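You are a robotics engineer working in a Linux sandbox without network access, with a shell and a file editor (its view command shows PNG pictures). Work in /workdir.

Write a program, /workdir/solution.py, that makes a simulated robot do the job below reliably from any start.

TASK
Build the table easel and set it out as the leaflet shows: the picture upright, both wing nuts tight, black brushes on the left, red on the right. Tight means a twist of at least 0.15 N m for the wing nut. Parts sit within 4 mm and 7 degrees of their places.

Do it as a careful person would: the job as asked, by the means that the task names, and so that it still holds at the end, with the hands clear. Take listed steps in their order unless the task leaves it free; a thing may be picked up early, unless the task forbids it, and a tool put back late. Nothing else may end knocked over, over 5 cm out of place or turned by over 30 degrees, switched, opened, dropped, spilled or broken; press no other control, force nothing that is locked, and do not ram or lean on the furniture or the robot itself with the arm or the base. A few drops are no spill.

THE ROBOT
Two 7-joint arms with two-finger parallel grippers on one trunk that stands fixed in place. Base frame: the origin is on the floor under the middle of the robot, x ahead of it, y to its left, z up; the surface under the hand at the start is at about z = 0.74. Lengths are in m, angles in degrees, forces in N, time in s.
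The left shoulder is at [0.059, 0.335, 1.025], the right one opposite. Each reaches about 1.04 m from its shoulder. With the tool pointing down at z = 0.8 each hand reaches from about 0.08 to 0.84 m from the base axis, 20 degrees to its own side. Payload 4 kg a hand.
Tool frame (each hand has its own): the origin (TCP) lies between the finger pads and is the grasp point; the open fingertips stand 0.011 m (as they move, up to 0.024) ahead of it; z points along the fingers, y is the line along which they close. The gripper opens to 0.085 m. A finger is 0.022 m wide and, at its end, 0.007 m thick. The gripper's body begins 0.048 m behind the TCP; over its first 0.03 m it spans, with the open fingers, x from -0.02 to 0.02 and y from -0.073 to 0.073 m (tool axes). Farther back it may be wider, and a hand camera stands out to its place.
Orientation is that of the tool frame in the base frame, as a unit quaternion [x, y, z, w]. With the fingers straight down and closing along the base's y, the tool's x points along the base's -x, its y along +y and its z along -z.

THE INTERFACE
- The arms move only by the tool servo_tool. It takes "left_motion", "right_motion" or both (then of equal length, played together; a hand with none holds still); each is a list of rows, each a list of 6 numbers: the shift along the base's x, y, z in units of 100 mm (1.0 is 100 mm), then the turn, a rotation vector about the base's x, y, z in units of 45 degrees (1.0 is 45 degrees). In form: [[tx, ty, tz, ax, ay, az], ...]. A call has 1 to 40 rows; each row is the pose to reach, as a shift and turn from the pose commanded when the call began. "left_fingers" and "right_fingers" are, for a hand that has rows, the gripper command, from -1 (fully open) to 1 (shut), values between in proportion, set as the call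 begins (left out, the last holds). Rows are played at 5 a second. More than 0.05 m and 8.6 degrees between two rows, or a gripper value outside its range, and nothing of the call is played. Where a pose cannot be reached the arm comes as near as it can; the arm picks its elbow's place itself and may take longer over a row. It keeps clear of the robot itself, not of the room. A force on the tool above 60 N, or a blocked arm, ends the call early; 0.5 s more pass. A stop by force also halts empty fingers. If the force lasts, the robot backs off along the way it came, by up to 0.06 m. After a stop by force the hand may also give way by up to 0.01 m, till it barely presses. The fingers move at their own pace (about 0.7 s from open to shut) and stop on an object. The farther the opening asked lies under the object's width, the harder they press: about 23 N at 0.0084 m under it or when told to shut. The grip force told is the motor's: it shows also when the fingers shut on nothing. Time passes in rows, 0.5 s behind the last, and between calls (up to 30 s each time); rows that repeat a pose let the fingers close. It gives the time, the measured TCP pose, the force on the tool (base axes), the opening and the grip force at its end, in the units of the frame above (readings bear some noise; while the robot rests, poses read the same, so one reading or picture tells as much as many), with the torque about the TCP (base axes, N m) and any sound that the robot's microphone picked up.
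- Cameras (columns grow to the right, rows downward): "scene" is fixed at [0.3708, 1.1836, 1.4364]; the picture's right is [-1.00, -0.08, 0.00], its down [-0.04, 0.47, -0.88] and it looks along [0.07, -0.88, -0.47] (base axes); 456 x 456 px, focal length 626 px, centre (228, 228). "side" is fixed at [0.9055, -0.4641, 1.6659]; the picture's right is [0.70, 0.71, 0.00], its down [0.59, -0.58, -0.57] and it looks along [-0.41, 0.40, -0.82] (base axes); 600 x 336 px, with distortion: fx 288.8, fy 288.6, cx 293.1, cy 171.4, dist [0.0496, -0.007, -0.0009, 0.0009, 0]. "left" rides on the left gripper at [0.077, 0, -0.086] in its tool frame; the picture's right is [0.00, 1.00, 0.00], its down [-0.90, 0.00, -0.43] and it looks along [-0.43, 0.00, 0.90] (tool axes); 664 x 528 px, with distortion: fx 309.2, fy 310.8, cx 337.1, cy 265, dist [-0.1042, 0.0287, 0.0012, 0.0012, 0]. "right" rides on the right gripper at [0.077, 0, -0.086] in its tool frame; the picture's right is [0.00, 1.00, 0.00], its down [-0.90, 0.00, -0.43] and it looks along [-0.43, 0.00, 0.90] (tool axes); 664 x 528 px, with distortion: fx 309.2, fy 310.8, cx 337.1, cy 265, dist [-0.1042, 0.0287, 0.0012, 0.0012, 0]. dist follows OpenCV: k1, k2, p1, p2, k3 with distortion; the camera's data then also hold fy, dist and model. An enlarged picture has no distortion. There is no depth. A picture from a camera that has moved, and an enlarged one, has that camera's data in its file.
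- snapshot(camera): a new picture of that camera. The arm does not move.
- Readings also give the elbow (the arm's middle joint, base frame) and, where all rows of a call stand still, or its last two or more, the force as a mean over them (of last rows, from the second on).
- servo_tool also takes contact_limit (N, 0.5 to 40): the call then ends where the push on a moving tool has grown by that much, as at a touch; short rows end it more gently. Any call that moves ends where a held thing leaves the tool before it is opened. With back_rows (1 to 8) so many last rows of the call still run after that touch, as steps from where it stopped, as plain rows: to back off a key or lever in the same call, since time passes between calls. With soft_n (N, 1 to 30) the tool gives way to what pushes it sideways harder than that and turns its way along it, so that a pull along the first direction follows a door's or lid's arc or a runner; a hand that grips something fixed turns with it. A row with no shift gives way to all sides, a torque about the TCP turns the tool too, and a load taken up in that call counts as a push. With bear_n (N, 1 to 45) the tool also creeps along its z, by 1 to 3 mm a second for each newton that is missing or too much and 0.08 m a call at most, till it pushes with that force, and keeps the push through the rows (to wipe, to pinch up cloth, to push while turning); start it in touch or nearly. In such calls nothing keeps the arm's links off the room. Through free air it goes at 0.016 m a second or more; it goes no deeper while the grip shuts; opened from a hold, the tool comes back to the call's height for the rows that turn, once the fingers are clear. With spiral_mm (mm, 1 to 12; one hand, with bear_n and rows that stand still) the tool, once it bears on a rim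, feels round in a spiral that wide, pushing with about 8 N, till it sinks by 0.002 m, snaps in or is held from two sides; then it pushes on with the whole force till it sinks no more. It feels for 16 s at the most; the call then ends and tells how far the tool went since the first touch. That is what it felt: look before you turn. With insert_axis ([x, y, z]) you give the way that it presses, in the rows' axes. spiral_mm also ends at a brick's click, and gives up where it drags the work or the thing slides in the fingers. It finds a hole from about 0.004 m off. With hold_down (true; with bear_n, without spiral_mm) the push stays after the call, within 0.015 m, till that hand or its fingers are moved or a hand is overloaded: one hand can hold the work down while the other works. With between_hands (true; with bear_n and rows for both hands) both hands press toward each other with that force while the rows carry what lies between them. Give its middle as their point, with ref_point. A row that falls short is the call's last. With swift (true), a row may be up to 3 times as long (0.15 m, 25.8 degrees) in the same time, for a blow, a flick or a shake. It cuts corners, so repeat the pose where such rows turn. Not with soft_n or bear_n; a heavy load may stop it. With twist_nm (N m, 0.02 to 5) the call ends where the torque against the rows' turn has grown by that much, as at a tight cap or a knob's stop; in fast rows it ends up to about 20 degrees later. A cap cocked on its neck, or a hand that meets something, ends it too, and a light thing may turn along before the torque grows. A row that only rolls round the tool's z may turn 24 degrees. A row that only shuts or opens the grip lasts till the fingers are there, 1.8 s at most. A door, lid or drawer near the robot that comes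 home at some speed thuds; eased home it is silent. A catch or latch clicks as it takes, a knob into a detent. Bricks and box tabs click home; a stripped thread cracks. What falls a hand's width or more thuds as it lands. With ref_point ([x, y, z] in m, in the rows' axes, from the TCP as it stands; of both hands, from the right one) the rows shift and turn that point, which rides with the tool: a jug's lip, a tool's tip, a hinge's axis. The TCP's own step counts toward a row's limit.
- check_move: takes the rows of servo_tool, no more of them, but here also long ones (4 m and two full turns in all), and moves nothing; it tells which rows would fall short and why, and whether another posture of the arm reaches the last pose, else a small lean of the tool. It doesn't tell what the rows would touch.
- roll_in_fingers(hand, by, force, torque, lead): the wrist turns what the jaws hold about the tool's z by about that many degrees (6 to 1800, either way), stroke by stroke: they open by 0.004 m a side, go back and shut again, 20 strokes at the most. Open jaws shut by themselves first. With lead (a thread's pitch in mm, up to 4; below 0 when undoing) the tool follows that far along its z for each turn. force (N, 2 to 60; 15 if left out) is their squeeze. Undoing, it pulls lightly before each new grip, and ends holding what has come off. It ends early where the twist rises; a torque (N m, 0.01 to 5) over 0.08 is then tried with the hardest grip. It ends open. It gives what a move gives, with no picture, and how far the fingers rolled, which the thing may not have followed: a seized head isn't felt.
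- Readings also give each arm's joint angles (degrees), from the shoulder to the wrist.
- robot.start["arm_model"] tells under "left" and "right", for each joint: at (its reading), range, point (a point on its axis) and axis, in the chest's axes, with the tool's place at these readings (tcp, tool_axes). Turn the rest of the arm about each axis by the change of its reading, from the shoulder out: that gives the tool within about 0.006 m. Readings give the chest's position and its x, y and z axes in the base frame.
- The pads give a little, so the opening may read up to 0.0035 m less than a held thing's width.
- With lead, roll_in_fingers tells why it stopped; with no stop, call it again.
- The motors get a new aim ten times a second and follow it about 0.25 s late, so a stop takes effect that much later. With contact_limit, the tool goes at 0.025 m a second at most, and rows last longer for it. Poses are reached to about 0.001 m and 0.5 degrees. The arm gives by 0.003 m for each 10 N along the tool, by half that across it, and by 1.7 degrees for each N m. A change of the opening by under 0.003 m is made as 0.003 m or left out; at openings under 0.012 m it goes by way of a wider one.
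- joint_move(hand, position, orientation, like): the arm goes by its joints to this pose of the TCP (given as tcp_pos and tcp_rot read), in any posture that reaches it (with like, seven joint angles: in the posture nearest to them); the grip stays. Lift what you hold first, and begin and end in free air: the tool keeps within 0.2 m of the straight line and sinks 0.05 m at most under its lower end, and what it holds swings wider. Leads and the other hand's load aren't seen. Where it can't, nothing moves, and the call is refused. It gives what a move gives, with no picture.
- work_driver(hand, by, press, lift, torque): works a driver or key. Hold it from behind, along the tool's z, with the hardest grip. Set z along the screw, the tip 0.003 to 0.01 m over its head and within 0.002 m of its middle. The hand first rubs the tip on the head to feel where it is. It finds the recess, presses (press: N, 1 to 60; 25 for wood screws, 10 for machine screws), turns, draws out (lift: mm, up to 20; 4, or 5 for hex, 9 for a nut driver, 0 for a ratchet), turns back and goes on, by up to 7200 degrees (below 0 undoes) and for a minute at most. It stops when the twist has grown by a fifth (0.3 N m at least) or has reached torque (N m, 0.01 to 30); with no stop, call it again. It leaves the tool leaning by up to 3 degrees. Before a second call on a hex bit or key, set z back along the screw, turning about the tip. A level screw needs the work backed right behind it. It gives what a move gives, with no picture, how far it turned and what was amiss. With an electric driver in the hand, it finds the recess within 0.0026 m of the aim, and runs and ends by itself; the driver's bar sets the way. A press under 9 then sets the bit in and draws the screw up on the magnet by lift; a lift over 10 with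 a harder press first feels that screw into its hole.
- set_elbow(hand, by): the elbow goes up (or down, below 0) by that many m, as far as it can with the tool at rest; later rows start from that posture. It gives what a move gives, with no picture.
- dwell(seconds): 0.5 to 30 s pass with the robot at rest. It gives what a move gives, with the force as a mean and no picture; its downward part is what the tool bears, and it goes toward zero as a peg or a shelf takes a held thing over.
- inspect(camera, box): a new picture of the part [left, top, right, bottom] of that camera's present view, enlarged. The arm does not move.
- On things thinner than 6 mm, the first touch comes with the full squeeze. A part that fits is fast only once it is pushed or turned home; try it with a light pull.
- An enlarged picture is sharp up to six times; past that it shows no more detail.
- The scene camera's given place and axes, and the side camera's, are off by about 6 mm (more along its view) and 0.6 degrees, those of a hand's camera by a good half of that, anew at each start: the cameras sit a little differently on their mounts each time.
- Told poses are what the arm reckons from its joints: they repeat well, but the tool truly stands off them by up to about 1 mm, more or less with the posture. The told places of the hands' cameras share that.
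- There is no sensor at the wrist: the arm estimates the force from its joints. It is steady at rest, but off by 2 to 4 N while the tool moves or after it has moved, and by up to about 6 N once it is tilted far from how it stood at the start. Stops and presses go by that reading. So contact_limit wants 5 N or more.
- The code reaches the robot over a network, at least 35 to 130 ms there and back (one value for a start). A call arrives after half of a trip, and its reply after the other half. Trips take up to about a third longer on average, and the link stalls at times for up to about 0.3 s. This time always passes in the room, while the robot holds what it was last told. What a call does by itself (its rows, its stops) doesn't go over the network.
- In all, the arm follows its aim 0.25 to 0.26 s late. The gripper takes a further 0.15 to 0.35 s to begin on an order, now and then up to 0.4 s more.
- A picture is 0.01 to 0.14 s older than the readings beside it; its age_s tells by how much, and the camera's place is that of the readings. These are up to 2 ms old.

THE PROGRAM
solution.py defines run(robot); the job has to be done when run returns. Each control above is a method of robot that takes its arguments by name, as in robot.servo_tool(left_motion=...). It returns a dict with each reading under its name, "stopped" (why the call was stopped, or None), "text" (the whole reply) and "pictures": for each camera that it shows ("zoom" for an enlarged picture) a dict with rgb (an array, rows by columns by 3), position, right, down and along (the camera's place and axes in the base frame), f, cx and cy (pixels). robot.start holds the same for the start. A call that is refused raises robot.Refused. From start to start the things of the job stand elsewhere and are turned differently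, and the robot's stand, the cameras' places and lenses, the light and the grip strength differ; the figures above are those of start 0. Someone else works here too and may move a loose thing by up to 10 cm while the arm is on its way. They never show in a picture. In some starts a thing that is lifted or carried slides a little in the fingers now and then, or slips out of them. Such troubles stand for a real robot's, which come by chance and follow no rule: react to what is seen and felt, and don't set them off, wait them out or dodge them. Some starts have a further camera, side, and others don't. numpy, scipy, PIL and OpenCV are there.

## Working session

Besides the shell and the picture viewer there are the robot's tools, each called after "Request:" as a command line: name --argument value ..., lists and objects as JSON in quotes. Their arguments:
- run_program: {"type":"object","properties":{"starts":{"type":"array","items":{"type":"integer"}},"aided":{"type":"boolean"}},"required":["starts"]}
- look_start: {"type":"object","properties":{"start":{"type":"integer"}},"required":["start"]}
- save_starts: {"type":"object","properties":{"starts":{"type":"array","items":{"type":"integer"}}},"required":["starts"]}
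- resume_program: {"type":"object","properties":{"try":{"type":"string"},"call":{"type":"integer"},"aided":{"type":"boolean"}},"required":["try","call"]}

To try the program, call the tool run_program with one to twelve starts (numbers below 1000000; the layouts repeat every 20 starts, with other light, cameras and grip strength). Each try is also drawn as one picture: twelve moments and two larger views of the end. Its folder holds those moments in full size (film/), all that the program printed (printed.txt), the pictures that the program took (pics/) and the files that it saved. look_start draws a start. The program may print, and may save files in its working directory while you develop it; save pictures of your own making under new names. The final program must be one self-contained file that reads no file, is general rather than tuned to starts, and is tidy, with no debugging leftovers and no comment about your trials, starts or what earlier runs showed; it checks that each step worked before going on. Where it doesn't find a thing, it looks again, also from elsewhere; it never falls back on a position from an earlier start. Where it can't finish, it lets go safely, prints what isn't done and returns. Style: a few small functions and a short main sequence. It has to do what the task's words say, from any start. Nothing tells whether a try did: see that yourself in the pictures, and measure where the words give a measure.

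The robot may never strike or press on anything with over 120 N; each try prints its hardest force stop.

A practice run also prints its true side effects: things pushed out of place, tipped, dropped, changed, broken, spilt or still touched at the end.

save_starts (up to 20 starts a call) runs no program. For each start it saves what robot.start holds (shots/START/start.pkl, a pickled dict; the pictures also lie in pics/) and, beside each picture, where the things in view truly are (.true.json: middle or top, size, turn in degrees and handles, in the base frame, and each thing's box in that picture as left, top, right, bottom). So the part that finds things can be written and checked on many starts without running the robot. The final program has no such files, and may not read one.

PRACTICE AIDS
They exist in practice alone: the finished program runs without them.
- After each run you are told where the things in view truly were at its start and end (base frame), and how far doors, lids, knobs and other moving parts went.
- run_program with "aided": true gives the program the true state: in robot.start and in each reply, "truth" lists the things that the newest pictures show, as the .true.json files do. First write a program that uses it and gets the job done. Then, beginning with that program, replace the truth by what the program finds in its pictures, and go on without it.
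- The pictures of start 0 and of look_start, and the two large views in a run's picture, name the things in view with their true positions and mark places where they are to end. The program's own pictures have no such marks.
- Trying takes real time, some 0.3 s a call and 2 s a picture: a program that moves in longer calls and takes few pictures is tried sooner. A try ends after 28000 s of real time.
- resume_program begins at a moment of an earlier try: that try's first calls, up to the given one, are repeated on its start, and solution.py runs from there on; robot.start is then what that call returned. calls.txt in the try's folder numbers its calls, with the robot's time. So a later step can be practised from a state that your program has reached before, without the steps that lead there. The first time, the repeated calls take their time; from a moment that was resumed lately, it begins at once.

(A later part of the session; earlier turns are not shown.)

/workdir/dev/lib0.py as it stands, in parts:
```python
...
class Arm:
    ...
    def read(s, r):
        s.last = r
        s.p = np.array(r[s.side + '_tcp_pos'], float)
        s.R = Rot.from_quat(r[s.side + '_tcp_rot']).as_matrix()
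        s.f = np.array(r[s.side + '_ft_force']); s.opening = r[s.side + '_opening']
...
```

```bash
cd /workdir; ls runs/005_start0/ ; ls *.pkl; cat > dev/a_geometry.py <<'EOF'
import cv2
import numpy as np
from scipy.spatial.transform import Rotation

# ----------------------------------------------------------------------------------------------
# Poses: 4 x 4 matrices. Lengths in m, angles in degrees.
# ----------------------------------------------------------------------------------------------
MM = 0.001
X, Y, Z = np.eye(3)


def shift(x=0.0, y=0.0, z=0.0):
    pose = np.eye(4)
    pose[:3, 3] = x, y, z
    return pose


def turn(vector):
    pose = np.eye(4)
    pose[:3, :3] = cv2.Rodrigues(np.radians(np.asarray(vector, float)))[0]
    return pose


def rx(angle):
    return turn(X * angle)


def ry(angle):
    return turn(Y * angle)


def rz(angle):
    return turn(Z * angle)


def inv(pose):
    out = np.eye(4)
    out[:3, :3] = pose[:3, :3].T
    out[:3, 3] = -pose[:3, :3].T @ pose[:3, 3]
    return out


def nudge(six):
    """A small pose from three shifts in mm and three turns in degrees."""
    pose = turn(six[3:])
    pose[:3, 3] = np.asarray(six[:3]) * MM
    return pose


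def place_of(pose):
    return pose[:3, 3].copy()


def turn_of(pose):
    return Rotation.from_matrix(pose[:3, :3]).as_rotvec(degrees=True)


def yaw_of(pose):
    return np.degrees(np.arctan2(pose[1, 0] - pose[0, 1], pose[0, 0] + pose[1, 1]))


def apart(a, b):
    """Distance and angle between two poses."""
    return np.linalg.norm(a[:3, 3] - b[:3, 3]), np.linalg.norm(turn_of(inv(a) @ b))


def carry(pose, points):
    return np.asarray(points) @ pose[:3, :3].T + pose[:3, 3]


def unit(vectors):
    vectors = np.asarray(vectors, float)
    return vectors / np.maximum(np.linalg.norm(vectors, axis=-1, keepdims=True), 1e-12)


def wrap(angle):
    return (angle + 180.0) % 360.0 - 180.0


class Shape:
    """A part as the cameras and the planner know it, given in mm: sharp edges, rods and solid boxes."""

    def __init__(self, pitch=4.0):
        self.pitch = pitch
        self.edges = np.zeros((0, 4, 3))    # point, tangent, and the normals of the two faces that meet there
        self.rods = []
        self.boxes = []                     # pose of the middle, half sizes

    def edge(self, a, b, face, other=None, frame=np.eye(4), count=None):
        a, b = np.array(a, float), np.array(b, float)
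        count = count or int(np.clip(np.linalg.norm(b - a) / self.pitch, 3, 24))
        points = (a + np.outer((np.arange(count) + 1) / (count + 1), b - a)) * MM
        return self._add(points, unit(b - a), face, face if other is None else other, frame)

    def outline(self, corners, face=Z, frame=np.eye(4), count=None):
        for a, b in zip(corners, list(corners[1:]) + [corners[0]]):
            self.edge(a, b, face, frame=frame, count=count)
        return self

    def square(self, x, y, z, side, frame=np.eye(4)):
        h = side / 2
        corners = [(x - h, y - h, z), (x + h, y - h, z), (x + h, y + h, z), (x - h, y + h, z)]
        return self.outline(corners, frame=frame, count=7)

    def ring(self, x, y, z, radius, face=Z, frame=np.eye(4), count=20, wall=False):
        angle = (np.arange(count) + 0.5) * 2 * np.pi / count
        out = np.c_[np.cos(angle), np.sin(angle), 0 * angle]
        return self._add((out * radius + (x, y, z)) * MM, np.cross(Z, out), face, out if wall else face, frame)

    def rod(self, a, b, radius, end_radius=None, count=10):
        steps = (np.arange(count) + 0.5) / count
        a, b = np.array(a, float), np.array(b, float)
        radii = radius + steps * ((end_radius or radius) - radius)
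        self.rods.append(((a + np.outer(steps, b - a)) * MM, unit(b - a), radii * MM))
        return self

    def solid(self, low, high, frame=np.eye(4)):
        low, high = np.array(low, float) * MM, np.array(high, float) * MM
        self.boxes.append((frame @ shift(*(low + high) / 2), (high - low) / 2))
        return self

    def block(self, low, high, frame=np.eye(4), foot=False):
        """A solid box with its edges; those of its underside only with foot."""
        ends = np.array([low, high], float)
        for along in range(3):
            i, j = (along + 1) % 3, (along + 2) % 3
            for side_i, side_j in ((0, 0), (0, 1), (1, 0), (1, 1)):
                a = ends[0].copy()
                a[i], a[j] = ends[side_i, i], ends[side_j, j]
                b = a.copy()
                b[along] = ends[1, along]
                if foot or b[2] > ends[0, 2]:
                    faces = np.eye(3)[i] * (2 * side_i - 1), np.eye(3)[j] * (2 * side_j - 1)
                    self.edge(a, b, *faces, frame=frame)
        return self.solid(low, high, frame)

    def _add(self, points, tangent, face, other, frame):
        rows = np.stack([np.broadcast_to(v, points.shape) for v in (points, tangent, face, other)], 1)
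        rows = rows @ frame[:3, :3].T
        rows[:, 0] += frame[:3, 3]
        self.edges = np.concatenate([self.edges, rows])
        return self

    def contour(self, eye):
        """Points and tangents of the edges and rod outlines, and which of them face an eye at that place."""
        points, tangents = [self.edges[:, 0]], [self.edges[:, 1]]
        sight = unit(eye - points[0])
        facing = [np.einsum('ij,ikj->ik', sight, self.edges[:, 2:]).max(axis=1, initial=-1) > 0.08]
        for middles, axis, radii in self.rods:
            sight = eye - middles
            sight -= np.outer(sight @ axis, axis)
            sine = np.minimum(radii / np.maximum(np.linalg.norm(sight, axis=1), 1e-9), 1)[:, None]
            for side in (-1, 1):
                out = unit(sight) * sine + side * np.cross(axis, unit(sight)) * np.sqrt(1 - sine ** 2)
                points.append(middles + out * radii[:, None])
                tangents.append(np.broadcast_to(axis, middles.shape))
                facing.append(sine[:, 0] < 0.5)
        return np.concatenate(points), np.concatenate(tangents), np.concatenate(facing)

    def boxes_at(self, pose):
        return [(pose @ middle, half) for middle, half in self.boxes]


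def hidden(eye, points, boxes):
    """Which of the points lie behind one of the boxes, seen from the eye."""
    behind = np.zeros(len(points), bool)
    for pose, half in boxes:
        local = inv(pose)
        start = carry(local, eye)
        way = carry(local, points) - start
        way[np.abs(way) < 1e-9] = 1e-9
        half = half - 0.3 * MM
        cuts = np.stack([(-half - start) / way, (half - start) / way])
        enter, leave = cuts.min(axis=0).max(axis=1), cuts.max(axis=0).min(axis=1)
        behind |= (enter < leave) & (leave > 0) & (enter < 0.995)
    return behind


def gaps(points, boxes):
    """The distance of each point from the nearest box, below 0 inside one."""
    nearest = np.full(len(points), 1.0)
    for pose, half in boxes:
        over = np.abs(carry(inv(pose), points)) - half
        nearest = np.minimum(nearest, np.linalg.norm(np.maximum(over, 0), axis=1) + np.minimum(over.max(axis=1), 0))
    return nearest


EOF
cat > dev/b_view.py <<'EOF'
# ----------------------------------------------------------------------------------------------
# Pictures, and fitting shapes to the edges in them
# ----------------------------------------------------------------------------------------------
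class View:
    """A picture with its lens. mount holds the correction of its camera's told pose."""

    def __init__(self, picture, mount, screens=()):
        self.rgb = np.asarray(picture['rgb'])
        self.size = self.rgb.shape[1::-1]
        self.focal = np.array([picture['f'], picture.get('fy', picture['f'])])
        self.centre = np.array([picture['cx'], picture['cy']]) - 0.5
        self.dist = np.array(picture.get('dist', np.zeros(5)), float)
        self.told = shift(*picture['position'])
        axes = np.array([picture[key] for key in ('right', 'down', 'along')], float).T
        self.told[:3, :3] = Rotation.from_matrix(axes).as_matrix()
        self.mount = mount
        self.screens = list(screens)
        self.tone = cv2.GaussianBlur(np.log(self.rgb.astype(np.float32) + 25), (0, 0), 0.8)

    @property
    def pose(self):
        return self.told @ nudge(self.mount)

    def project(self, points):
        """Pixels of points of the base frame; far outside the picture for those behind the camera."""
        local = carry(inv(self.pose), points)
        depth = np.maximum(local[..., 2], 1e-3)
        x, y = np.clip(local[..., 0] / depth, -2, 2), np.clip(local[..., 1] / depth, -2, 2)
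        k1, k2, p1, p2, k3 = self.dist
        r2 = x * x + y * y
        gain = 1 + r2 * (k1 + r2 * (k2 + r2 * k3))
        bent = (x * gain + 2 * p1 * x * y + p2 * (r2 + 2 * x * x), y * gain + p1 * (r2 + 2 * y * y) + 2 * p2 * x * y)
        return np.stack(bent, -1) * self.focal + self.centre

    def rays(self, pixels):
        lens = np.array([[self.focal[0], 0, self.centre[0]], [0, self.focal[1], self.centre[1]], [0, 0, 1]])
        flat = cv2.undistortPoints(np.array(pixels, float).reshape(-1, 1, 2), lens, self.dist)[:, 0]
        return unit(np.c_[flat, np.ones(len(flat))] @ self.pose[:3, :3].T)

    def inside(self, pixels, border=3):
        return np.all((pixels >= border) & (pixels < np.array(self.size) - 1 - border), axis=-1)

    def sample(self, image, pixels):
        """The image's values at an array of pixels of two or three dimensions."""
        grid = np.asarray(pixels, np.float32)
        grid = grid[None] if grid.ndim == 2 else grid
        values = cv2.remap(image, grid[..., 0], grid[..., 1], cv2.INTER_LINEAR, borderMode=cv2.BORDER_REPLICATE)
        return values[0] if np.ndim(pixels) == 2 else values

    def contour(self, shape, pose, screens=()):
        """The shape's edge points that this view shows: points and tangents in the shape's frame, and their numbers."""
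        eye = place_of(self.pose)
        points, tangents, facing = shape.contour(carry(inv(pose), eye))
        world = carry(pose, points)
        index = np.flatnonzero(facing & self.inside(self.project(world)))
        index = index[~hidden(eye, world[index], shape.boxes_at(pose) + self.screens + list(screens))]
        return points[index], tangents[index], index

    def trace(self, pose, points, tangents):
        """Pixels of edge points, the edges' normals in the picture, and the pixels that a mm makes there."""
        pixels = self.project(carry(pose, points))
        along = unit(self.project(carry(pose, points + 0.2 * MM * tangents)) - pixels)
        scale = self.focal[0] * MM / np.linalg.norm(carry(pose, points) - place_of(self.pose), axis=-1)
        return pixels, along[..., ::-1] * (1, -1), scale

    def find_edges(self, pixels, normals, reach):
        """Looks along each normal for the edge that is strongest and near: its offset in pixels and its strength."""
        span = int(np.ceil(np.max(reach, initial=2))) + 2
        steps = np.arange(-span, span + 0.1, 0.5)
        line = pixels[:, None] + steps[None, :, None] * normals[:, None]
        along = (normals[:, ::-1] * (1, -1))[:, None]
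        profile = sum(self.sample(self.tone, line + k * along) for k in (-1.5, 0, 1.5)) / 3
        slope = np.linalg.norm(profile[:, 4:] - profile[:, :-4], axis=2)
        steps = steps[3:-3]
        left, middle, right = slope[:, :-2], slope[:, 1:-1], slope[:, 2:]
        peak = (middle >= left) & (middle > right) & (np.abs(steps) <= reach[:, None])
        merit = peak * np.minimum(middle, 0.35) * np.exp(-0.5 * (steps / (0.7 * reach[:, None])) ** 2)
        best = np.arange(len(pixels)), merit.argmax(axis=1)
        bend = np.minimum(left[best] - 2 * middle[best] + right[best], -1e-6)
        offset = steps[best[1]] + np.clip(0.25 * (left[best] - right[best]) / bend, -0.5, 0.5)
        return offset, middle[best] * peak[best]


EOF
cat > dev/tools.py <<'EOF'
import sys, pickle, glob, os
for f in ['a_geometry','b_view']:
    exec(open(f'/workdir/dev/{f}.py').read())
np.set_printoptions(precision=2, suppress=True, linewidth=200)
def draw(view, items, k=1, img=None):
    im = cv2.resize(np.ascontiguousarray(view.rgb[:,:,::-1]),None,fx=k,fy=k,interpolation=cv2.INTER_CUBIC) if img is None else img
    for shape,pose in items:
        P,T,_=view.contour(shape,pose)
        for u,v in view.project(carry(pose,P)):
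            cv2.circle(im,(int(round(((u+.5)*k-.5)*16)),int(round(((v+.5)*k-.5)*16))),16,(255,0,255),-1,cv2.LINE_AA,4)
    return im
def sheet(ims, cols, w=None, out='/tmp/a.png'):
    if w: ims=[cv2.resize(i,(w,int(i.shape[0]*w/i.shape[1])),interpolation=cv2.INTER_AREA) for i in ims]
    w=max(i.shape[1] for i in ims); h=max(i.shape[0] for i in ims); rows=(len(ims)+cols-1)//cols
    M=np.zeros((rows*h,cols*w,3),np.uint8)
    for i,im in enumerate(ims): M[(i//cols)*h:(i//cols)*h+im.shape[0],(i%cols)*w:(i%cols)*w+im.shape[1]]=im
    cv2.imwrite(out,M)
def ortho(view, frame, xr, yr, res):
    xs=np.arange(xr[1],xr[0],-res); ys=np.arange(yr[1],yr[0],-res)
    G=np.stack(np.meshgrid(xs,ys,indexing='ij'),-1); G=np.concatenate([G,np.zeros_like(G[...,:1])],-1)*MM
    im=np.ascontiguousarray(view.sample(view.rgb,view.project(carry(frame,G)))[:,:,::-1])
    for x in np.arange(np.ceil(xr[0]/20)*20,xr[1],20):
        r=int((xr[1]-x)/res); im[r,::4]=(255,255,0); cv2.putText(im,f'{x:.0f}',(0,r),0,.35,(255,0,0))
    for y in np.arange(np.ceil(yr[0]/20)*20,yr[1],20):
        c=int((yr[1]-y)/res); im[::4,c]=(255,255,0); cv2.putText(im,f'{y:.0f}',(c,10),0,.35,(255,0,0))
    return im
EOF
python3 - <<'EOF'
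exec(open('/workdir/dev/tools.py').read())
L=pickle.load(open(glob.glob('/workdir/runs/005_start0/**/survey0.pkl',recursive=True)[0] if not os.path.exists('survey0.pkl') else 'survey0.pkl','rb'))
for i,(n,s,rd,p) in enumerate(L):
    v=View(p,np.zeros(6)); T=shift(*rd[s+'_tcp_pos']); T[:3,:3]=Rotation.from_quat(rd[s+'_tcp_rot']).as_matrix()
    c=inv(T)@v.told
    if not n.endswith('z'): print(i,n,s,place_of(c)*1000,turn_of(c))
EOF
```

```text
calls.txt
film
film.png
pics
printed.txt
solution.py
survey0.pkl
0 base left [ 77.     0.27 -86.4 ] [-19.78 -20.03  88.45]
2 base left [ 77.28   0.38 -85.7 ] [-20.   -19.95  88.4 ]
4 base left [ 77.2    0.47 -86.06] [-19.86 -19.99  88.44]
6 base left [ 77.28   0.16 -86.15] [-19.99 -19.97  88.4 ]
8 base left [ 77.49   0.01 -86.45] [-19.91 -19.94  88.37]
10 base left [ 77.23   0.3  -86.17] [-19.88 -20.01  88.44]
12 ltray left [ 77.4    0.17 -86.19] [-19.87 -19.95  88.38]
15 ltray left [ 77.27   0.64 -86.5 ] [-19.92 -19.89  88.41]
18 ltray left [ 76.99   0.77 -86.28] [-20.01 -20.03  88.46]
21 ltray left [ 76.47   0.52 -86.32] [-19.85 -19.79  88.46]
24 ltray left [ 76.8    0.56 -86.31] [-19.9  -19.81  88.45]
27 base right [ 77.1   0.8 -86.3] [-19.98 -19.93  88.31]
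29 base right [ 76.74   0.83 -85.92] [-20.03 -19.96  88.42]
31 base right [ 75.8    0.44 -86.42] [-19.91 -19.92  88.49]
33 base right [ 75.89   0.09 -86.27] [-20.1  -19.89  88.43]
35 rtray right [ 76.05   0.3  -85.94] [-19.99 -20.04  88.31]
39 rtray right [ 75.41   0.02 -86.45] [-20.01 -19.87  88.27]
43 rtray right [ 76.53   0.75 -86.55] [-19.93 -19.9   88.26]
47 rtray right [ 76.88   1.07 -86.15] [-20.01 -19.94  88.33]
51 brush right [ 76.82   0.81 -85.95] [-19.96 -19.94  88.36]
53 brush right [ 75.99   0.48 -85.99] [-19.92 -20.01  88.36]
55 nut right [ 75.89   1.41 -86.2 ] [-19.83 -19.87  88.33]
57 nut right [ 76.8    0.73 -86.04] [-19.97 -19.96  88.37]
59 nut right [ 75.8   -0.47 -85.75] [-20.09 -19.93  88.43]
61 nut right [ 76.74  -1.04 -86.21] [-20.09 -19.95  88.38]ls: cannot access '*.pkl': No such file or directory
```

```bash
cd /workdir; cp runs/005_start0/survey0.pkl dev/; python3 - <<'EOF'
exec(open('/workdir/dev/tools.py').read())
L=pickle.load(open('dev/survey0.pkl','rb'))
V=[View(l[3],np.zeros(6)) for l in L]
B=shift(.531,.049,.74)@rz(4)
sheet([ortho(V[3],B@shift(z=z*MM),(-110,110),(-160,160),0.4) for z in (18,56)],2)
EOF
```

```text
Traceback (most recent call last):
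  File "<stdin>", line 5, in <module>
  File "<string>", line 25, in ortho
IndexError: index 800 is out of bounds for axis 1 with size 800
```

View /tmp/a.png

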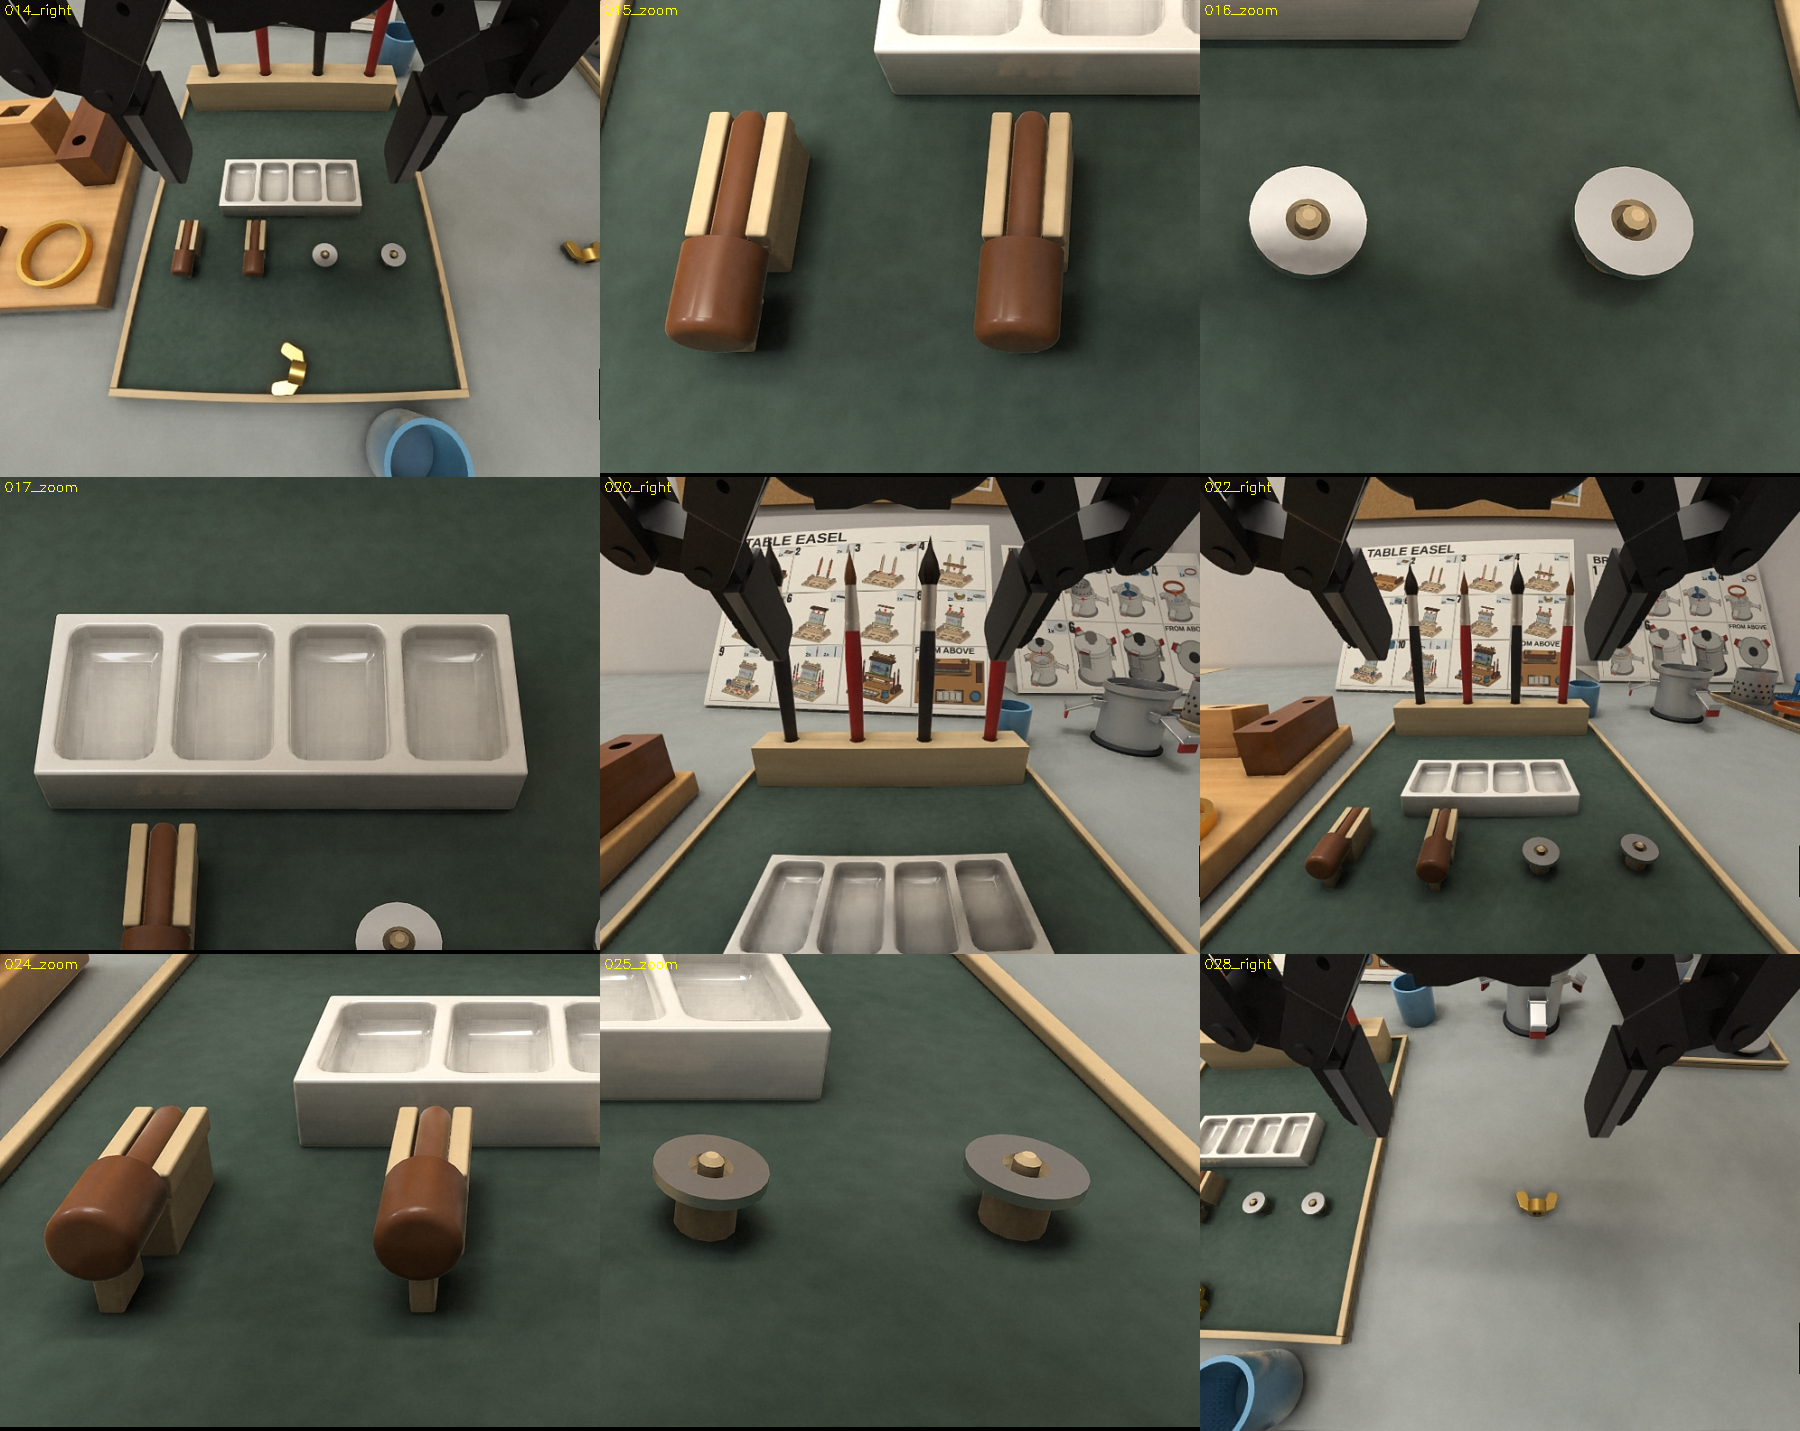

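```bash
cd /workdir; sed -i 's/r=int((xr\[1\]-x)\/res)/r=min(im.shape[0]-1,int((xr[1]-x)\/res))/; s/c=int((yr\[1\]-y)\/res)/c=min(im.shape[1]-1,int((yr[1]-y)\/res))/' dev/tools.py; rm /tmp/a.png; python3 - <<'EOF'
exec(open('/workdir/dev/tools.py').read())
L=pickle.load(open('dev/survey0.pkl','rb'))
V=[View(l[3],np.zeros(6)) for l in L]
B=shift(.531,.049,.74)@rz(4)
sheet([ortho(V[3],B@shift(z=z*MM),(-110,110),(-160,160),0.4) for z in (18,56)],2)
EOF
```

```text
(no output)
```

View /tmp/a.png

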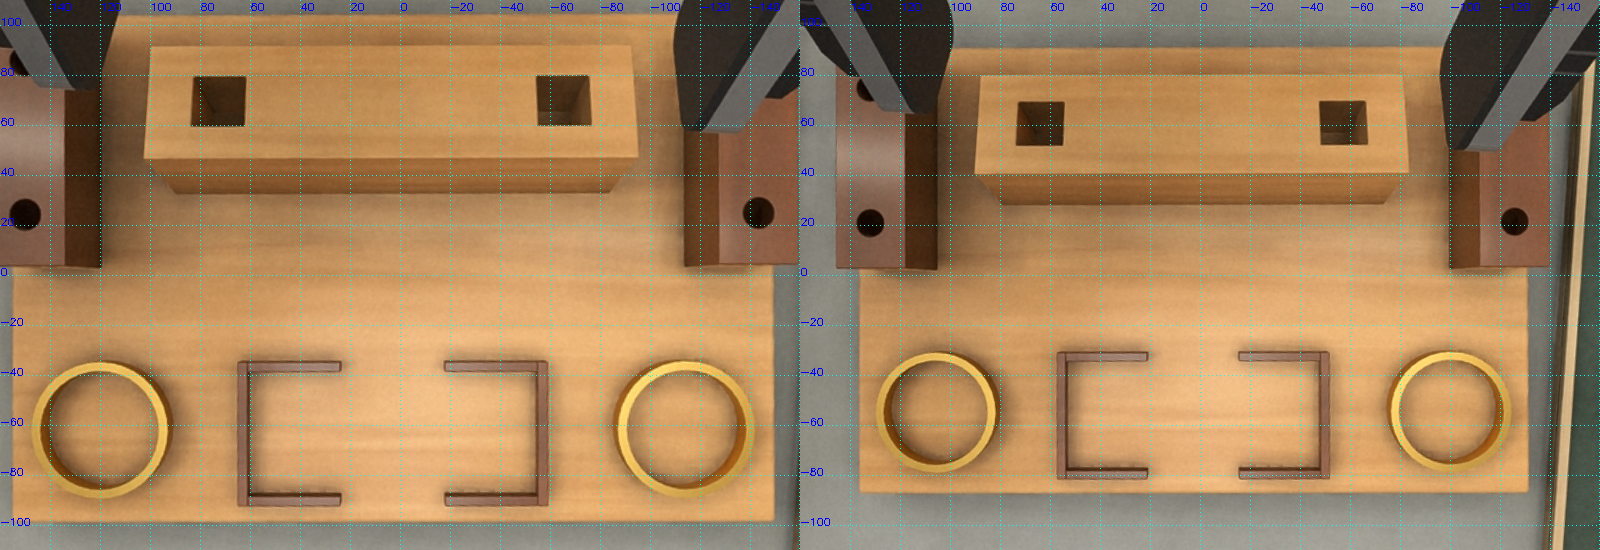

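```bash
cd /workdir; cat >> dev/tools.py <<'EOF'
def fit_dims(views, build, par, free, mounts=(), reaches=(5,4,3,2,1.5,1,1,.7,.7), per_view=0.0, quiet=False):
    """build(par)->[(shape,pose)]; free names; mounts: arrays adjusted in place; per_view: sigma mm of own camera offsets"""
    par=dict(par); base=[v.mount for v in views]; own=np.zeros((len(views),6))
    m0=[m.copy() for m in mounts]
    def setx(x):
        p=dict(par); p.update(zip(free,x[:len(free)])); k=len(free)
        for m in mounts: m[:]=x[k:k+6]; k+=6
        for i,v in enumerate(views): v.mount=base[i]+(x[k+6*i:k+6*i+6] if per_view else 0)
        return p
    x=np.r_[[par[k] for k in free],*mounts,own.ravel() if per_view else []]
    w0=np.r_[[1/20]*len(free),*[[1/4]*3+[1/.5]*3]*len(mounts),([1/per_view]*3+[1/(per_view*.15)]*3)*len(views) if per_view else []]
    x0=x.copy()
    for reach in reaches:
        items=build(setx(x)); M=[]
        for vi,v in enumerate(views):
            for ii,(s,T) in enumerate(items):
                P,D,idx=v.contour(s,T,[b for jj,(s2,T2) in enumerate(items) if jj!=ii for b in s2.boxes_at(T2)])
                if len(P)==0: continue
                px,n,sc=v.trace(T,P,D); off,st=v.find_edges(px,n,np.maximum(reach*sc,2))
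                ok=st>0.05
                M.append((vi,ii,idx[ok],(px+n*off[:,None])[ok],n[ok],sc[ok]))
        def res(x,items=None,only=None,r0=None):
            p=setx(x); items=items or build(p); out=[]
            for j,(vi,ii,idx,q,n,sc) in enumerate(M):
                if only is not None and vi!=only: out.append(r0[j]); continue
                s,T=items[ii]; v=views[vi]
                P=s.contour(carry(inv(T),place_of(v.pose)))[0][idx]
                out.append(((v.project(carry(T,P))-q)*n).sum(1)/sc)
            return out
        R0=res(x); r=np.concatenate(R0); nf=len(free); nm=nf+6*len(mounts)
        J=np.stack([(np.concatenate(res(x+1e-3*np.eye(len(x))[k],None if k<nf else items,(k-nm)//6 if k>=nm else None,R0))-r)/1e-3 for k in range(len(x))],1)
        d=np.zeros(len(x))
        for it in range(12):
            e=r+J@d; c=max(reach*(0.6 if it<4 else .25),.2); w=1/(1+(e/c)**2)**2/0.3**2
            d=np.linalg.solve(J.T@(J*w[:,None])+np.diag(w0**2),-J.T@(w*r)-w0**2*(x-x0))
        x=x+d
    p=setx(x); e=r+J@d
    if not quiet:
        print('n',len(e),'inl',np.mean(abs(e)<.3).round(2),'med',np.median(abs(e)).round(3)); print({k:round(float(p[k]),2) for k in free}); print(*mounts)
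    fit_dims.own=x[nm:].reshape(-1,6)
    return p
def tool_of(rd,s):
    T=shift(*rd[s+'_tcp_pos']); T[:3,:3]=Rotation.from_quat(rd[s+'_tcp_rot']).as_matrix(); return T
def grip_boxes(o=0.085):
    s=Shape(); h=o*500
    for g in (1,-1):
        s.solid((-14,min(g*(h-2),g*(h+22)),-32),(14,max(g*(h-2),g*(h+22)),24))
    s.solid((-22,-78,-80),(22,-20,-15)); s.solid((-22,20,-80),(22,78,-15)); s.solid((-22,-78,-80),(22,78,-44))
    return s
def load_survey(f,mounts):
    L=pickle.load(open(f,'rb'))
    return L,[View(l[3],mounts[l[1]],grip_boxes().boxes_at(tool_of(l[2],l[1]))) for l in L]
EOF
cat > dev/dim_base.py <<'EOF'
exec(open('/workdir/dev/tools.py').read())
mounts={'left':np.zeros(6),'right':np.zeros(6)}
L,V=load_survey('dev/survey0.pkl',mounts)
def build(p):
    s=Shape(0.01); g=type('G',(),p)
    s.block((-g.hx,-g.hy,0),(g.hx,g.hy,g.top))
    E=shift(g.sx*MM,0,g.sz*MM)@ry(g.lean)
    s.block((-g.bf,-g.by,-45),(g.bb,g.by,0),E)
    for k in (1,-1):
        s.square(0,k*g.sy,0,g.ss,E)
        s.block((g.hx0,k*g.hyc-g.hw,g.top),(g.hx1,k*g.hyc+g.hw,g.hz))
        s.ring(g.h0,k*g.hyc,g.hz,g.hr); s.ring(g.h1,k*g.hyc,g.hz,g.hr)
        s.ring(g.rx,k*g.ry,g.rz,g.ri); s.ring(g.rx,k*g.ry,g.rz,g.ro)
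        s.outline([(g.px-g.pw,k*g.pe,g.pz),(g.px-g.pw,k*g.pl,g.pz),(g.px+g.pw,k*g.pl,g.pz),(g.px+g.pw,k*g.pe,g.pz),(g.px+g.pw+g.pt,k*g.pe,g.pz),(g.px+g.pw+g.pt,k*(g.pl+g.pt),g.pz),(g.px-g.pw-g.pt,k*(g.pl+g.pt),g.pz),(g.px-g.pw-g.pt,k*g.pe,g.pz)],count=6)
    return [(s,shift(g.x*MM,g.y*MM,(740+g.z)*MM)@rz(g.yaw))]
p=dict(x=531,y=49,z=0,yaw=4,hx=100,hy=150,top=16,sx=58,sz=55,lean=12,bf=20,bb=20,by=85,sy=60,ss=19,hx0=2,hx1=92,hyc=128,hw=14,hz=56,h0=20,h1=72,hr=5.5,rx=-62,ry=114,rz=23,ri=23.5,ro=26.5,px=-62,pw=24,pe=20,pl=56,pz=21,pt=4)
for h,vs in (('left',V[0:12]),('right',V[27:35])):
    fit_dims(vs,build,p,['x','y','yaw'],[mounts[h]],reaches=(8,6,5,4,3))
vs=V[0:12]+V[27:35]
p=fit_dims(vs,build,p,[k for k in p if k not in('z',)],list(mounts.values()),reaches=(4,3,3,2,1.5))
vs=vs[1::2]
p=fit_dims(vs,build,p,[k for k in p if k not in('z','hx','hy')],list(mounts.values()),reaches=(2,1.5,1,1,.7),per_view=.5) if p.update(hx=100,hy=150) is None else 0
print(fit_dims.own)
pickle.dump(mounts,open('dev/mounts0.pkl','wb'))
sheet([draw(vs[i],build(p)) for i in (2,4)],2)
EOF
time python3 dev/dim_base.py
```

```text
n 7972 inl 0.33 med 0.582
{'x': 528.72, 'y': 48.98, 'yaw': 5.17}
[-8.09 -5.63  3.14 -0.5   0.91 -1.  ]
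n 5355 inl 0.33 med 0.502
{'x': 528.48, 'y': 49.8, 'yaw': 1.56}
[ 4.83 -4.71  1.15 -0.58 -1.58  2.14]
n 10440 inl 0.32 med 0.532
{'x': 530.46, 'y': 49.42, 'yaw': 4.63, 'hx': 99.82, 'hy': 149.06, 'top': 19.84, 'sx': 58.08, 'sz': 55.17, 'lean': 9.81, 'bf': 21.32, 'bb': 19.76, 'by': 85.32, 'sy': 60.27, 'ss': 18.52, 'hx0': 1.33, 'hx1': 91.59, 'hyc': 128.63, 'hw': 14.02, 'hz': 54.67, 'h0': 19.77, 'h1': 74.02, 'hr': 4.73, 'rx': -62.16, 'ry': 112.2, 'rz': 22.36, 'ri': 24.02, 'ro': 25.21, 'px': -62.64, 'pw': 25.03, 'pe': 20.95, 'pl': 56.76, 'pz': 21.96, 'pt': 2.27}
[-8.09 -5.63  3.14 -0.5   0.91 -1.  ] [ 4.83 -4.71  1.15 -0.58 -1.58  2.14]
n 5145 inl 0.64 med 0.178
{'x': 530.39, 'y': 49.23, 'yaw': 5.19, 'top': 18.7, 'sx': 56.85, 'sz': 55.64, 'lean': 10.51, 'bf': 20.88, 'bb': 20.73, 'by': 84.96, 'sy': 60.06, 'ss': 18.46, 'hx0': -0.08, 'hx1': 89.44, 'hyc': 128.04, 'hw': 13.93, 'hz': 54.38, 'h0': 17.61, 'h1': 71.59, 'hr': 5.35, 'rx': -62.21, 'ry': 112.49, 'rz': 20.33, 'ri': 23.89, 'ro': 26.41, 'px': -62.72, 'pw': 25.13, 'pe': 20.24, 'pl': 58.21, 'pz': 20.18, 'pt': 1.49}
[-8.09 -5.63  3.14 -0.5   0.91 -1.  ] [ 4.83 -4.71  1.15 -0.58 -1.58  2.14]
[[ 0.15 -0.13 -0.19  0.07 -0.07  0.  ]
 [ 0.5  -0.21  0.89  0.02 -0.11 -0.11]
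 [ 0.04  0.48 -0.17  0.09  0.05  0.26]
 [ 0.15  0.51  0.21  0.16 -0.05  0.05]
 [-0.19  0.45  0.89  0.19 -0.02  0.09]
 [-0.31  0.31  0.81  0.2  -0.01  0.11]
 [ 0.25  0.17 -0.27 -0.02  0.05 -0.09]
 [ 0.52  0.36 -0.47 -0.01  0.08 -0.06]
 [ 0.09  0.62 -0.07 -0.09  0.03 -0.06]
 [ 0.18  0.   -0.27 -0.01  0.04 -0.07]]
real	0m6.609s
user	0m7.450s
sys	0m0.391s
```

View /tmp/a.png

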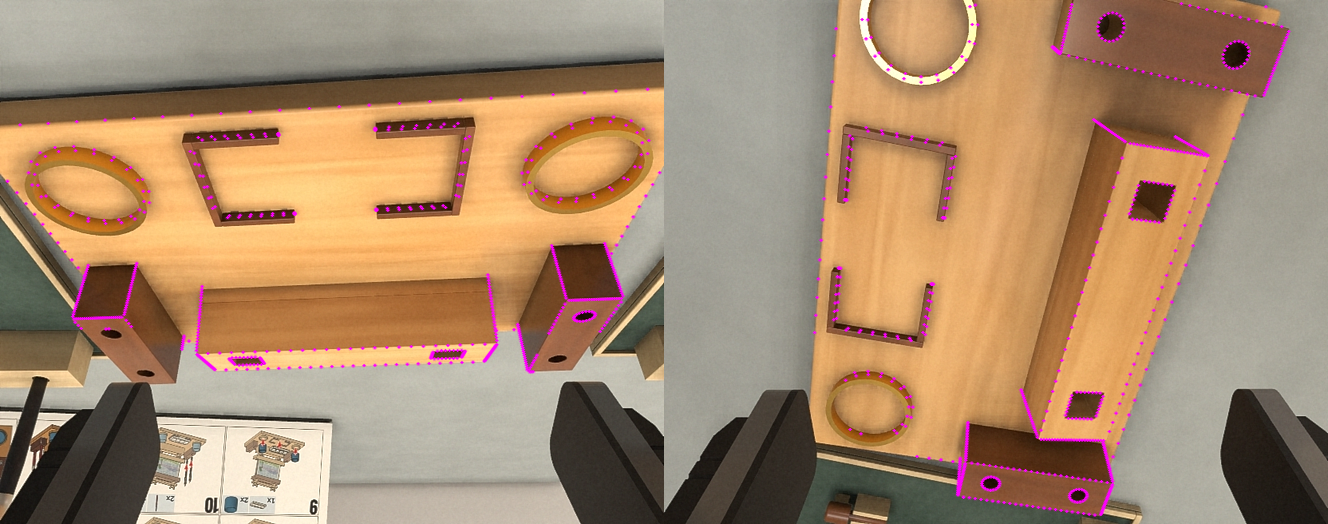

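```bash
cd /workdir; cat >> dev/b_view.py <<'EOF'
    def contrast(self, shape, pose, changes, blur, screens=()):
        """How well the picture's edges, give or take blur mm, suit the shape at each pose @ change."""
        points, tangents, _ = self.contour(shape, pose, screens)
        if len(points) < 8:
            return np.zeros(len(changes))
        pick = np.unique(np.linspace(0, len(points) - 1, 160).astype(int))
        ends = np.stack([points[pick], points[pick] + MM * tangents[pick]])
        gap = max(1.0, blur * np.median(self.trace(pose, points, tangents)[2]))
        scores = []
        for some in np.array_split(pose @ changes, len(changes) // 2000 + 1):
            pixels, ahead = self.project(np.einsum('mij,enj->emni', some[:, :3, :3], ends) + some[:, None, :3, 3])
            across = unit(ahead - pixels)[..., ::-1] * (gap, -gap)
            step = np.linalg.norm(self.sample(self.tone, pixels + across) - self.sample(self.tone, pixels - across), axis=2)
            scores.append((np.minimum(step, 0.45) * self.inside(pixels)).mean(axis=1))
        return np.concatenate(scores) / 0.45


def grid(*ranges):
    """Small poses: every mix of the six ranges (half width, step), as for nudge; None leaves one out."""
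    axes = [np.arange(-r[0], r[0] + 1e-6, r[1]) if r else [0.0] for r in ranges + (None,) * (6 - len(ranges))]
    mixes = np.stack(np.meshgrid(*axes), -1).reshape(-1, 6)
    poses = np.tile(np.eye(4), (len(mixes), 1, 1))
    poses[:, :3, :3] = Rotation.from_rotvec(mixes[:, 3:], degrees=True).as_matrix()
    poses[:, :3, 3] = mixes[:, :3] * MM
    return poses


def search(views, shape, pose, changes, blur, screens=()):
    """The pose @ change that suits the views best, and its score from 0 to 1."""
    scores = np.mean([view.contrast(shape, pose, changes, blur, screens) for view in views], axis=0)
    return pose @ changes[scores.argmax()], scores.max()


EOF
python3 - <<'EOF'
import re
s=open('/workdir/dev/b_view.py').read()
s=s.replace("return offset, middle[best] * peak[best]\n\n\n    def contrast","return offset, middle[best] * peak[best]\n\n    def contrast")
open('/workdir/dev/b_view.py','w').write(s)
s=open('/workdir/dev/tools.py').read()
s=s.replace("    fit_dims.own=x[nm:].reshape(-1,6)\n","    fit_dims.own=x[nm:].reshape(-1,6)\n    for i,v in enumerate(views): v.mount=base[i]\n")
s+='''
def coarse_mount(vs,shape,pose,mount):
    best=None
    G=grid((12,2),(12,2),(12,4))
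    sc=0
    for v in vs:
        C=inv(pose)@v.pose
        sc=sc+v.contrast(shape,pose,C@np.linalg.inv(G)@inv(C),1.5)
    mount[:3]+=place_of(G[sc.argmax()])*1000; print('coarse',mount,sc.max()/len(vs))
'''
open('/workdir/dev/tools.py','w').write(s)
s=open('/workdir/dev/dim_base.py').read()
s=s.replace("    fit_dims(vs,build,p,['x','y','yaw'],[mounts[h]],reaches=(8,6,5,4,3))","    coarse_mount(vs[::2],*build(p)[0],mounts[h])\n    fit_dims(vs,build,p,['x','y','yaw'],[mounts[h]],reaches=(3,3,2))")
s=s.replace("top=16","top=18").replace("rz=23","rz=24").replace("pz=21,pt=4","pz=22,pt=4").replace('hx0=2,hx1=92','hx0=0,hx1=90').replace('h0=20','h0=18').replace("hz=56","hz=54")
open('/workdir/dev/dim_base.py','w').write(s)
EOF
python3 dev/dim_base.py
```

```text
coarse [-2. -2.  4.  0.  0.  0.] 0.7585912
n 8147 inl 0.39 med 0.405
{'x': 530.45, 'y': 48.84, 'yaw': 3.85}
[-4.17 -2.97  3.37  0.02  0.13  0.07]
coarse [-4. -2.  0.  0.  0.  0.] 0.7990272
n 5594 inl 0.44 med 0.361
{'x': 530.5, 'y': 49.63, 'yaw': 3.92}
[-2.14 -2.37  1.54 -0.07 -0.29  0.21]
n 12553 inl 0.58 med 0.244
{'x': 530.51, 'y': 49.22, 'yaw': 3.93, 'hx': 107.04, 'hy': 160.81, 'top': 17.67, 'sx': 61.33, 'sz': 56.54, 'lean': 11.11, 'bf': 22.56, 'bb': 22.12, 'by': 90.9, 'sy': 64.28, 'ss': 19.79, 'hx0': 0.09, 'hx1': 96.15, 'hyc': 137.19, 'hw': 14.98, 'hz': 55.38, 'h0': 19.19, 'h1': 77.15, 'hr': 5.58, 'rx': -66.82, 'ry': 120.09, 'rz': 27.81, 'ri': 24.32, 'ro': 27.91, 'px': -67.26, 'pw': 26.38, 'pe': 20.44, 'pl': 58.57, 'pz': 22.4, 'pt': 2.39}
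[ -4.99  -3.95 -17.81  -0.05   0.26   0.08] [ -1.32  -3.03 -19.7   -0.12  -0.51   0.12]
n 5602 inl 0.81 med 0.096
{'x': 530.1, 'y': 49.01, 'yaw': 4.02, 'top': 19.85, 'sx': 62.67, 'sz': 57.01, 'lean': 10.84, 'bf': 22.74, 'bb': 22.57, 'by': 92.4, 'sy': 65.28, 'ss': 20.19, 'hx0': 0.74, 'hx1': 98.2, 'hyc': 139.35, 'hw': 15.22, 'hz': 55.55, 'h0': 20.12, 'h1': 78.78, 'hr': 5.85, 'rx': -67.22, 'ry': 121.94, 'rz': 27.82, 'ri': 24.67, 'ro': 28.31, 'px': -67.12, 'pw': 27.1, 'pe': 21.7, 'pl': 60.0, 'pz': 24.24, 'pt': 1.41}
[ -5.09  -3.96 -22.49  -0.05   0.26   0.03] [ -2.99  -3.38 -24.43  -0.17  -0.28   0.03]
[[-0.14  0.01 -0.1   0.02 -0.03  0.01]
 [-0.02  0.32  0.47  0.04 -0.02  0.06]
 [ 0.14  0.18 -0.13 -0.   -0.   -0.  ]
 [-0.01 -0.17  0.31 -0.05  0.02 -0.04]
 [-0.01 -0.07 -0.25 -0.01  0.02 -0.02]
 [ 0.04 -0.27 -0.38  0.    0.01 -0.02]
 [-0.22  0.21  0.05 -0.02  0.02 -0.  ]
 [-0.1   0.18 -0.14 -0.02  0.02 -0.03]
 [ 0.11 -0.17  0.42  0.02 -0.    0.03]
 [ 0.19 -0.23 -0.41  0.02 -0.03  0.01]]
```

View /tmp/a.png

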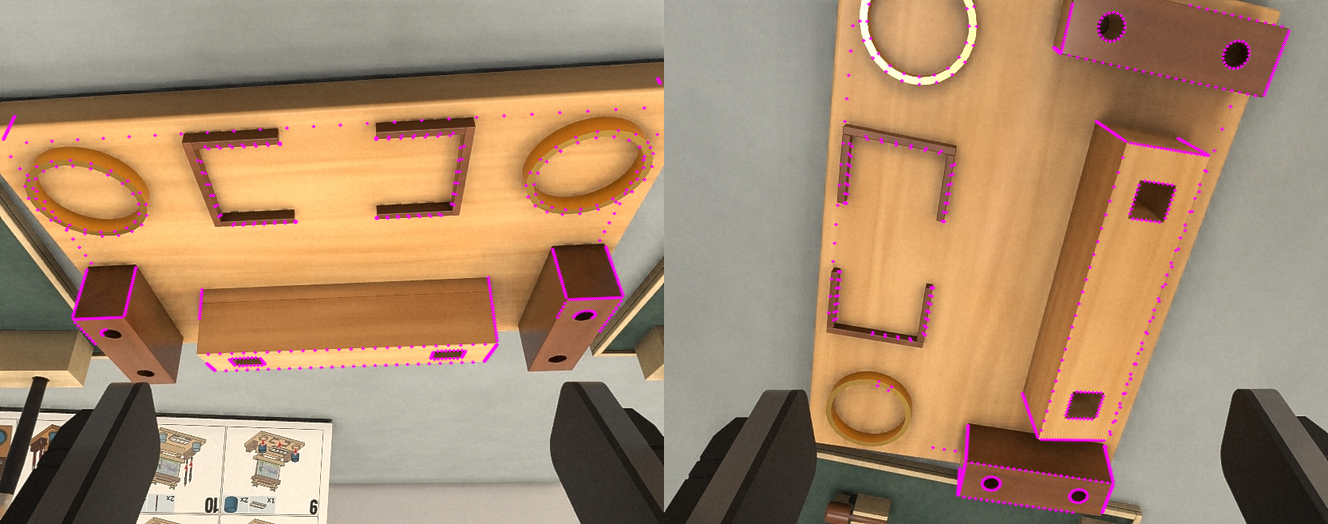

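```bash
cd /workdir; python3 - <<'EOF'
s=open('/workdir/dev/dim_base.py').read()
s=s.replace("if k not in('z',)]","if k not in('z','hx','hy','sy','by')]").replace("rz=24","rz=26").replace("pz=22,pt=4","pz=24,pt=3").replace("ri=23.5,ro=26.5","ri=23,ro=26").replace("ry=114","ry=112").replace("pw=24","pw=24").replace("lean=12","lean=11")
s=s.replace("fit_dims(vs,build,p,['x','y','yaw'],[mounts[h]],reaches=(3,3,2))","fit_dims(vs,build,p,['x','y','yaw'],[mounts[h]],reaches=(3,3,2),quiet=True)").replace("reaches=(4,3,3,2,1.5))","reaches=(2,2,1.5,1.5),quiet=True)").replace("print(fit_dims.own)","print(fit_dims.own.std(0))").replace("for i in (2,4)","for i in (0,4)")
open('/workdir/dev/dim_base.py','w').write(s)
EOF
python3 dev/dim_base.py
```

```text
coarse [-2. -2.  4.  0.  0.  0.] 0.7668713
coarse [-4. -2.  0.  0.  0.  0.] 0.8010226
n 6697 inl 0.86 med 0.095
{'x': 530.89, 'y': 49.25, 'yaw': 4.01, 'top': 18.63, 'sx': 57.24, 'sz': 54.88, 'lean': 10.85, 'bf': 20.95, 'bb': 20.83, 'by': 85.01, 'sy': 60.09, 'ss': 18.59, 'hx0': 0.21, 'hx1': 89.93, 'hyc': 128.21, 'hw': 13.94, 'hz': 53.58, 'h0': 18.06, 'h1': 72.07, 'hr': 5.35, 'rx': -62.23, 'ry': 112.19, 'rz': 27.93, 'ri': 22.7, 'ro': 26.05, 'px': -62.28, 'pw': 24.97, 'pe': 19.97, 'pl': 55.14, 'pz': 24.78, 'pt': 1.32}
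[-4.45 -3.8   3.55 -0.09  0.26  0.05] [-2.7  -3.19  1.78 -0.21 -0.29  0.04]
[0.08 0.21 0.11 0.04 0.03 0.02]
```

View /tmp/a.png

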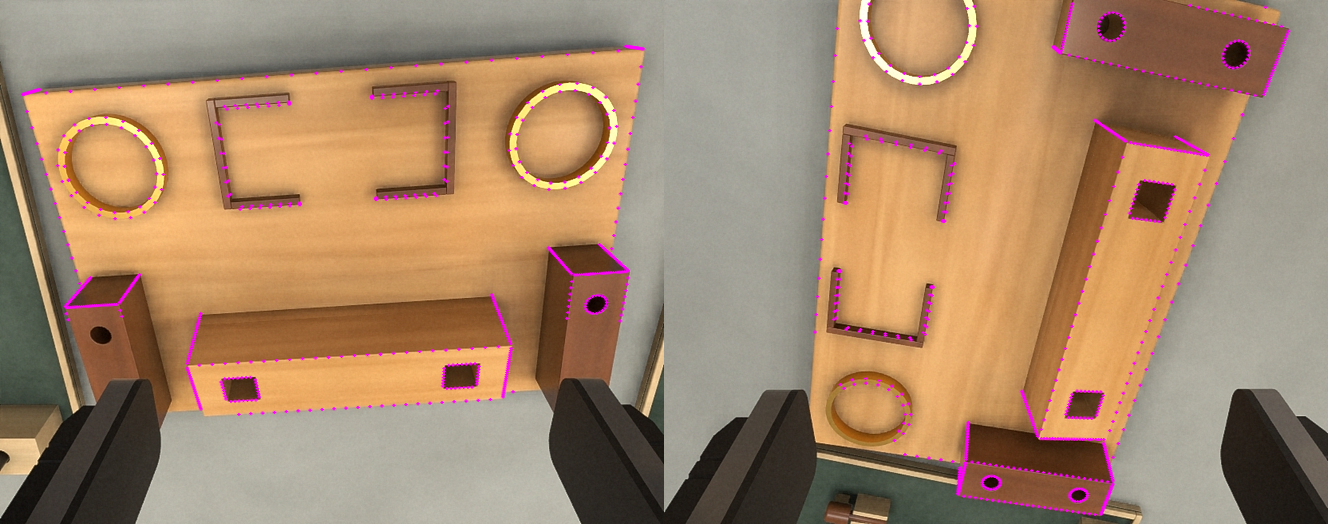

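```bash
cd /workdir; python3 - <<'EOF'
exec(open('/workdir/dev/tools.py').read())
mounts=pickle.load(open('dev/mounts0.pkl','rb'))
L,V=load_survey('dev/survey0.pkl',mounts)
A=shift(.549,.364,.74)@rz(1); B=shift(.541,-.24,.74)
sheet([ortho(V[18],A@shift(z=11*MM),(-190,160),(-130,130),0.5),ortho(V[15],A@shift(z=26*MM),(-190,160),(-130,130),0.5),ortho(V[43],B@shift(z=11*MM),(-190,160),(-130,130),0.5)],3)
im=[np.ascontiguousarray(V[i].rgb[::-1,::-1,::-1]) for i in (56,58,60,62,52,20)]
sheet(im,3,500,'/tmp/b.png')
EOF
```

```text
(no output)
```

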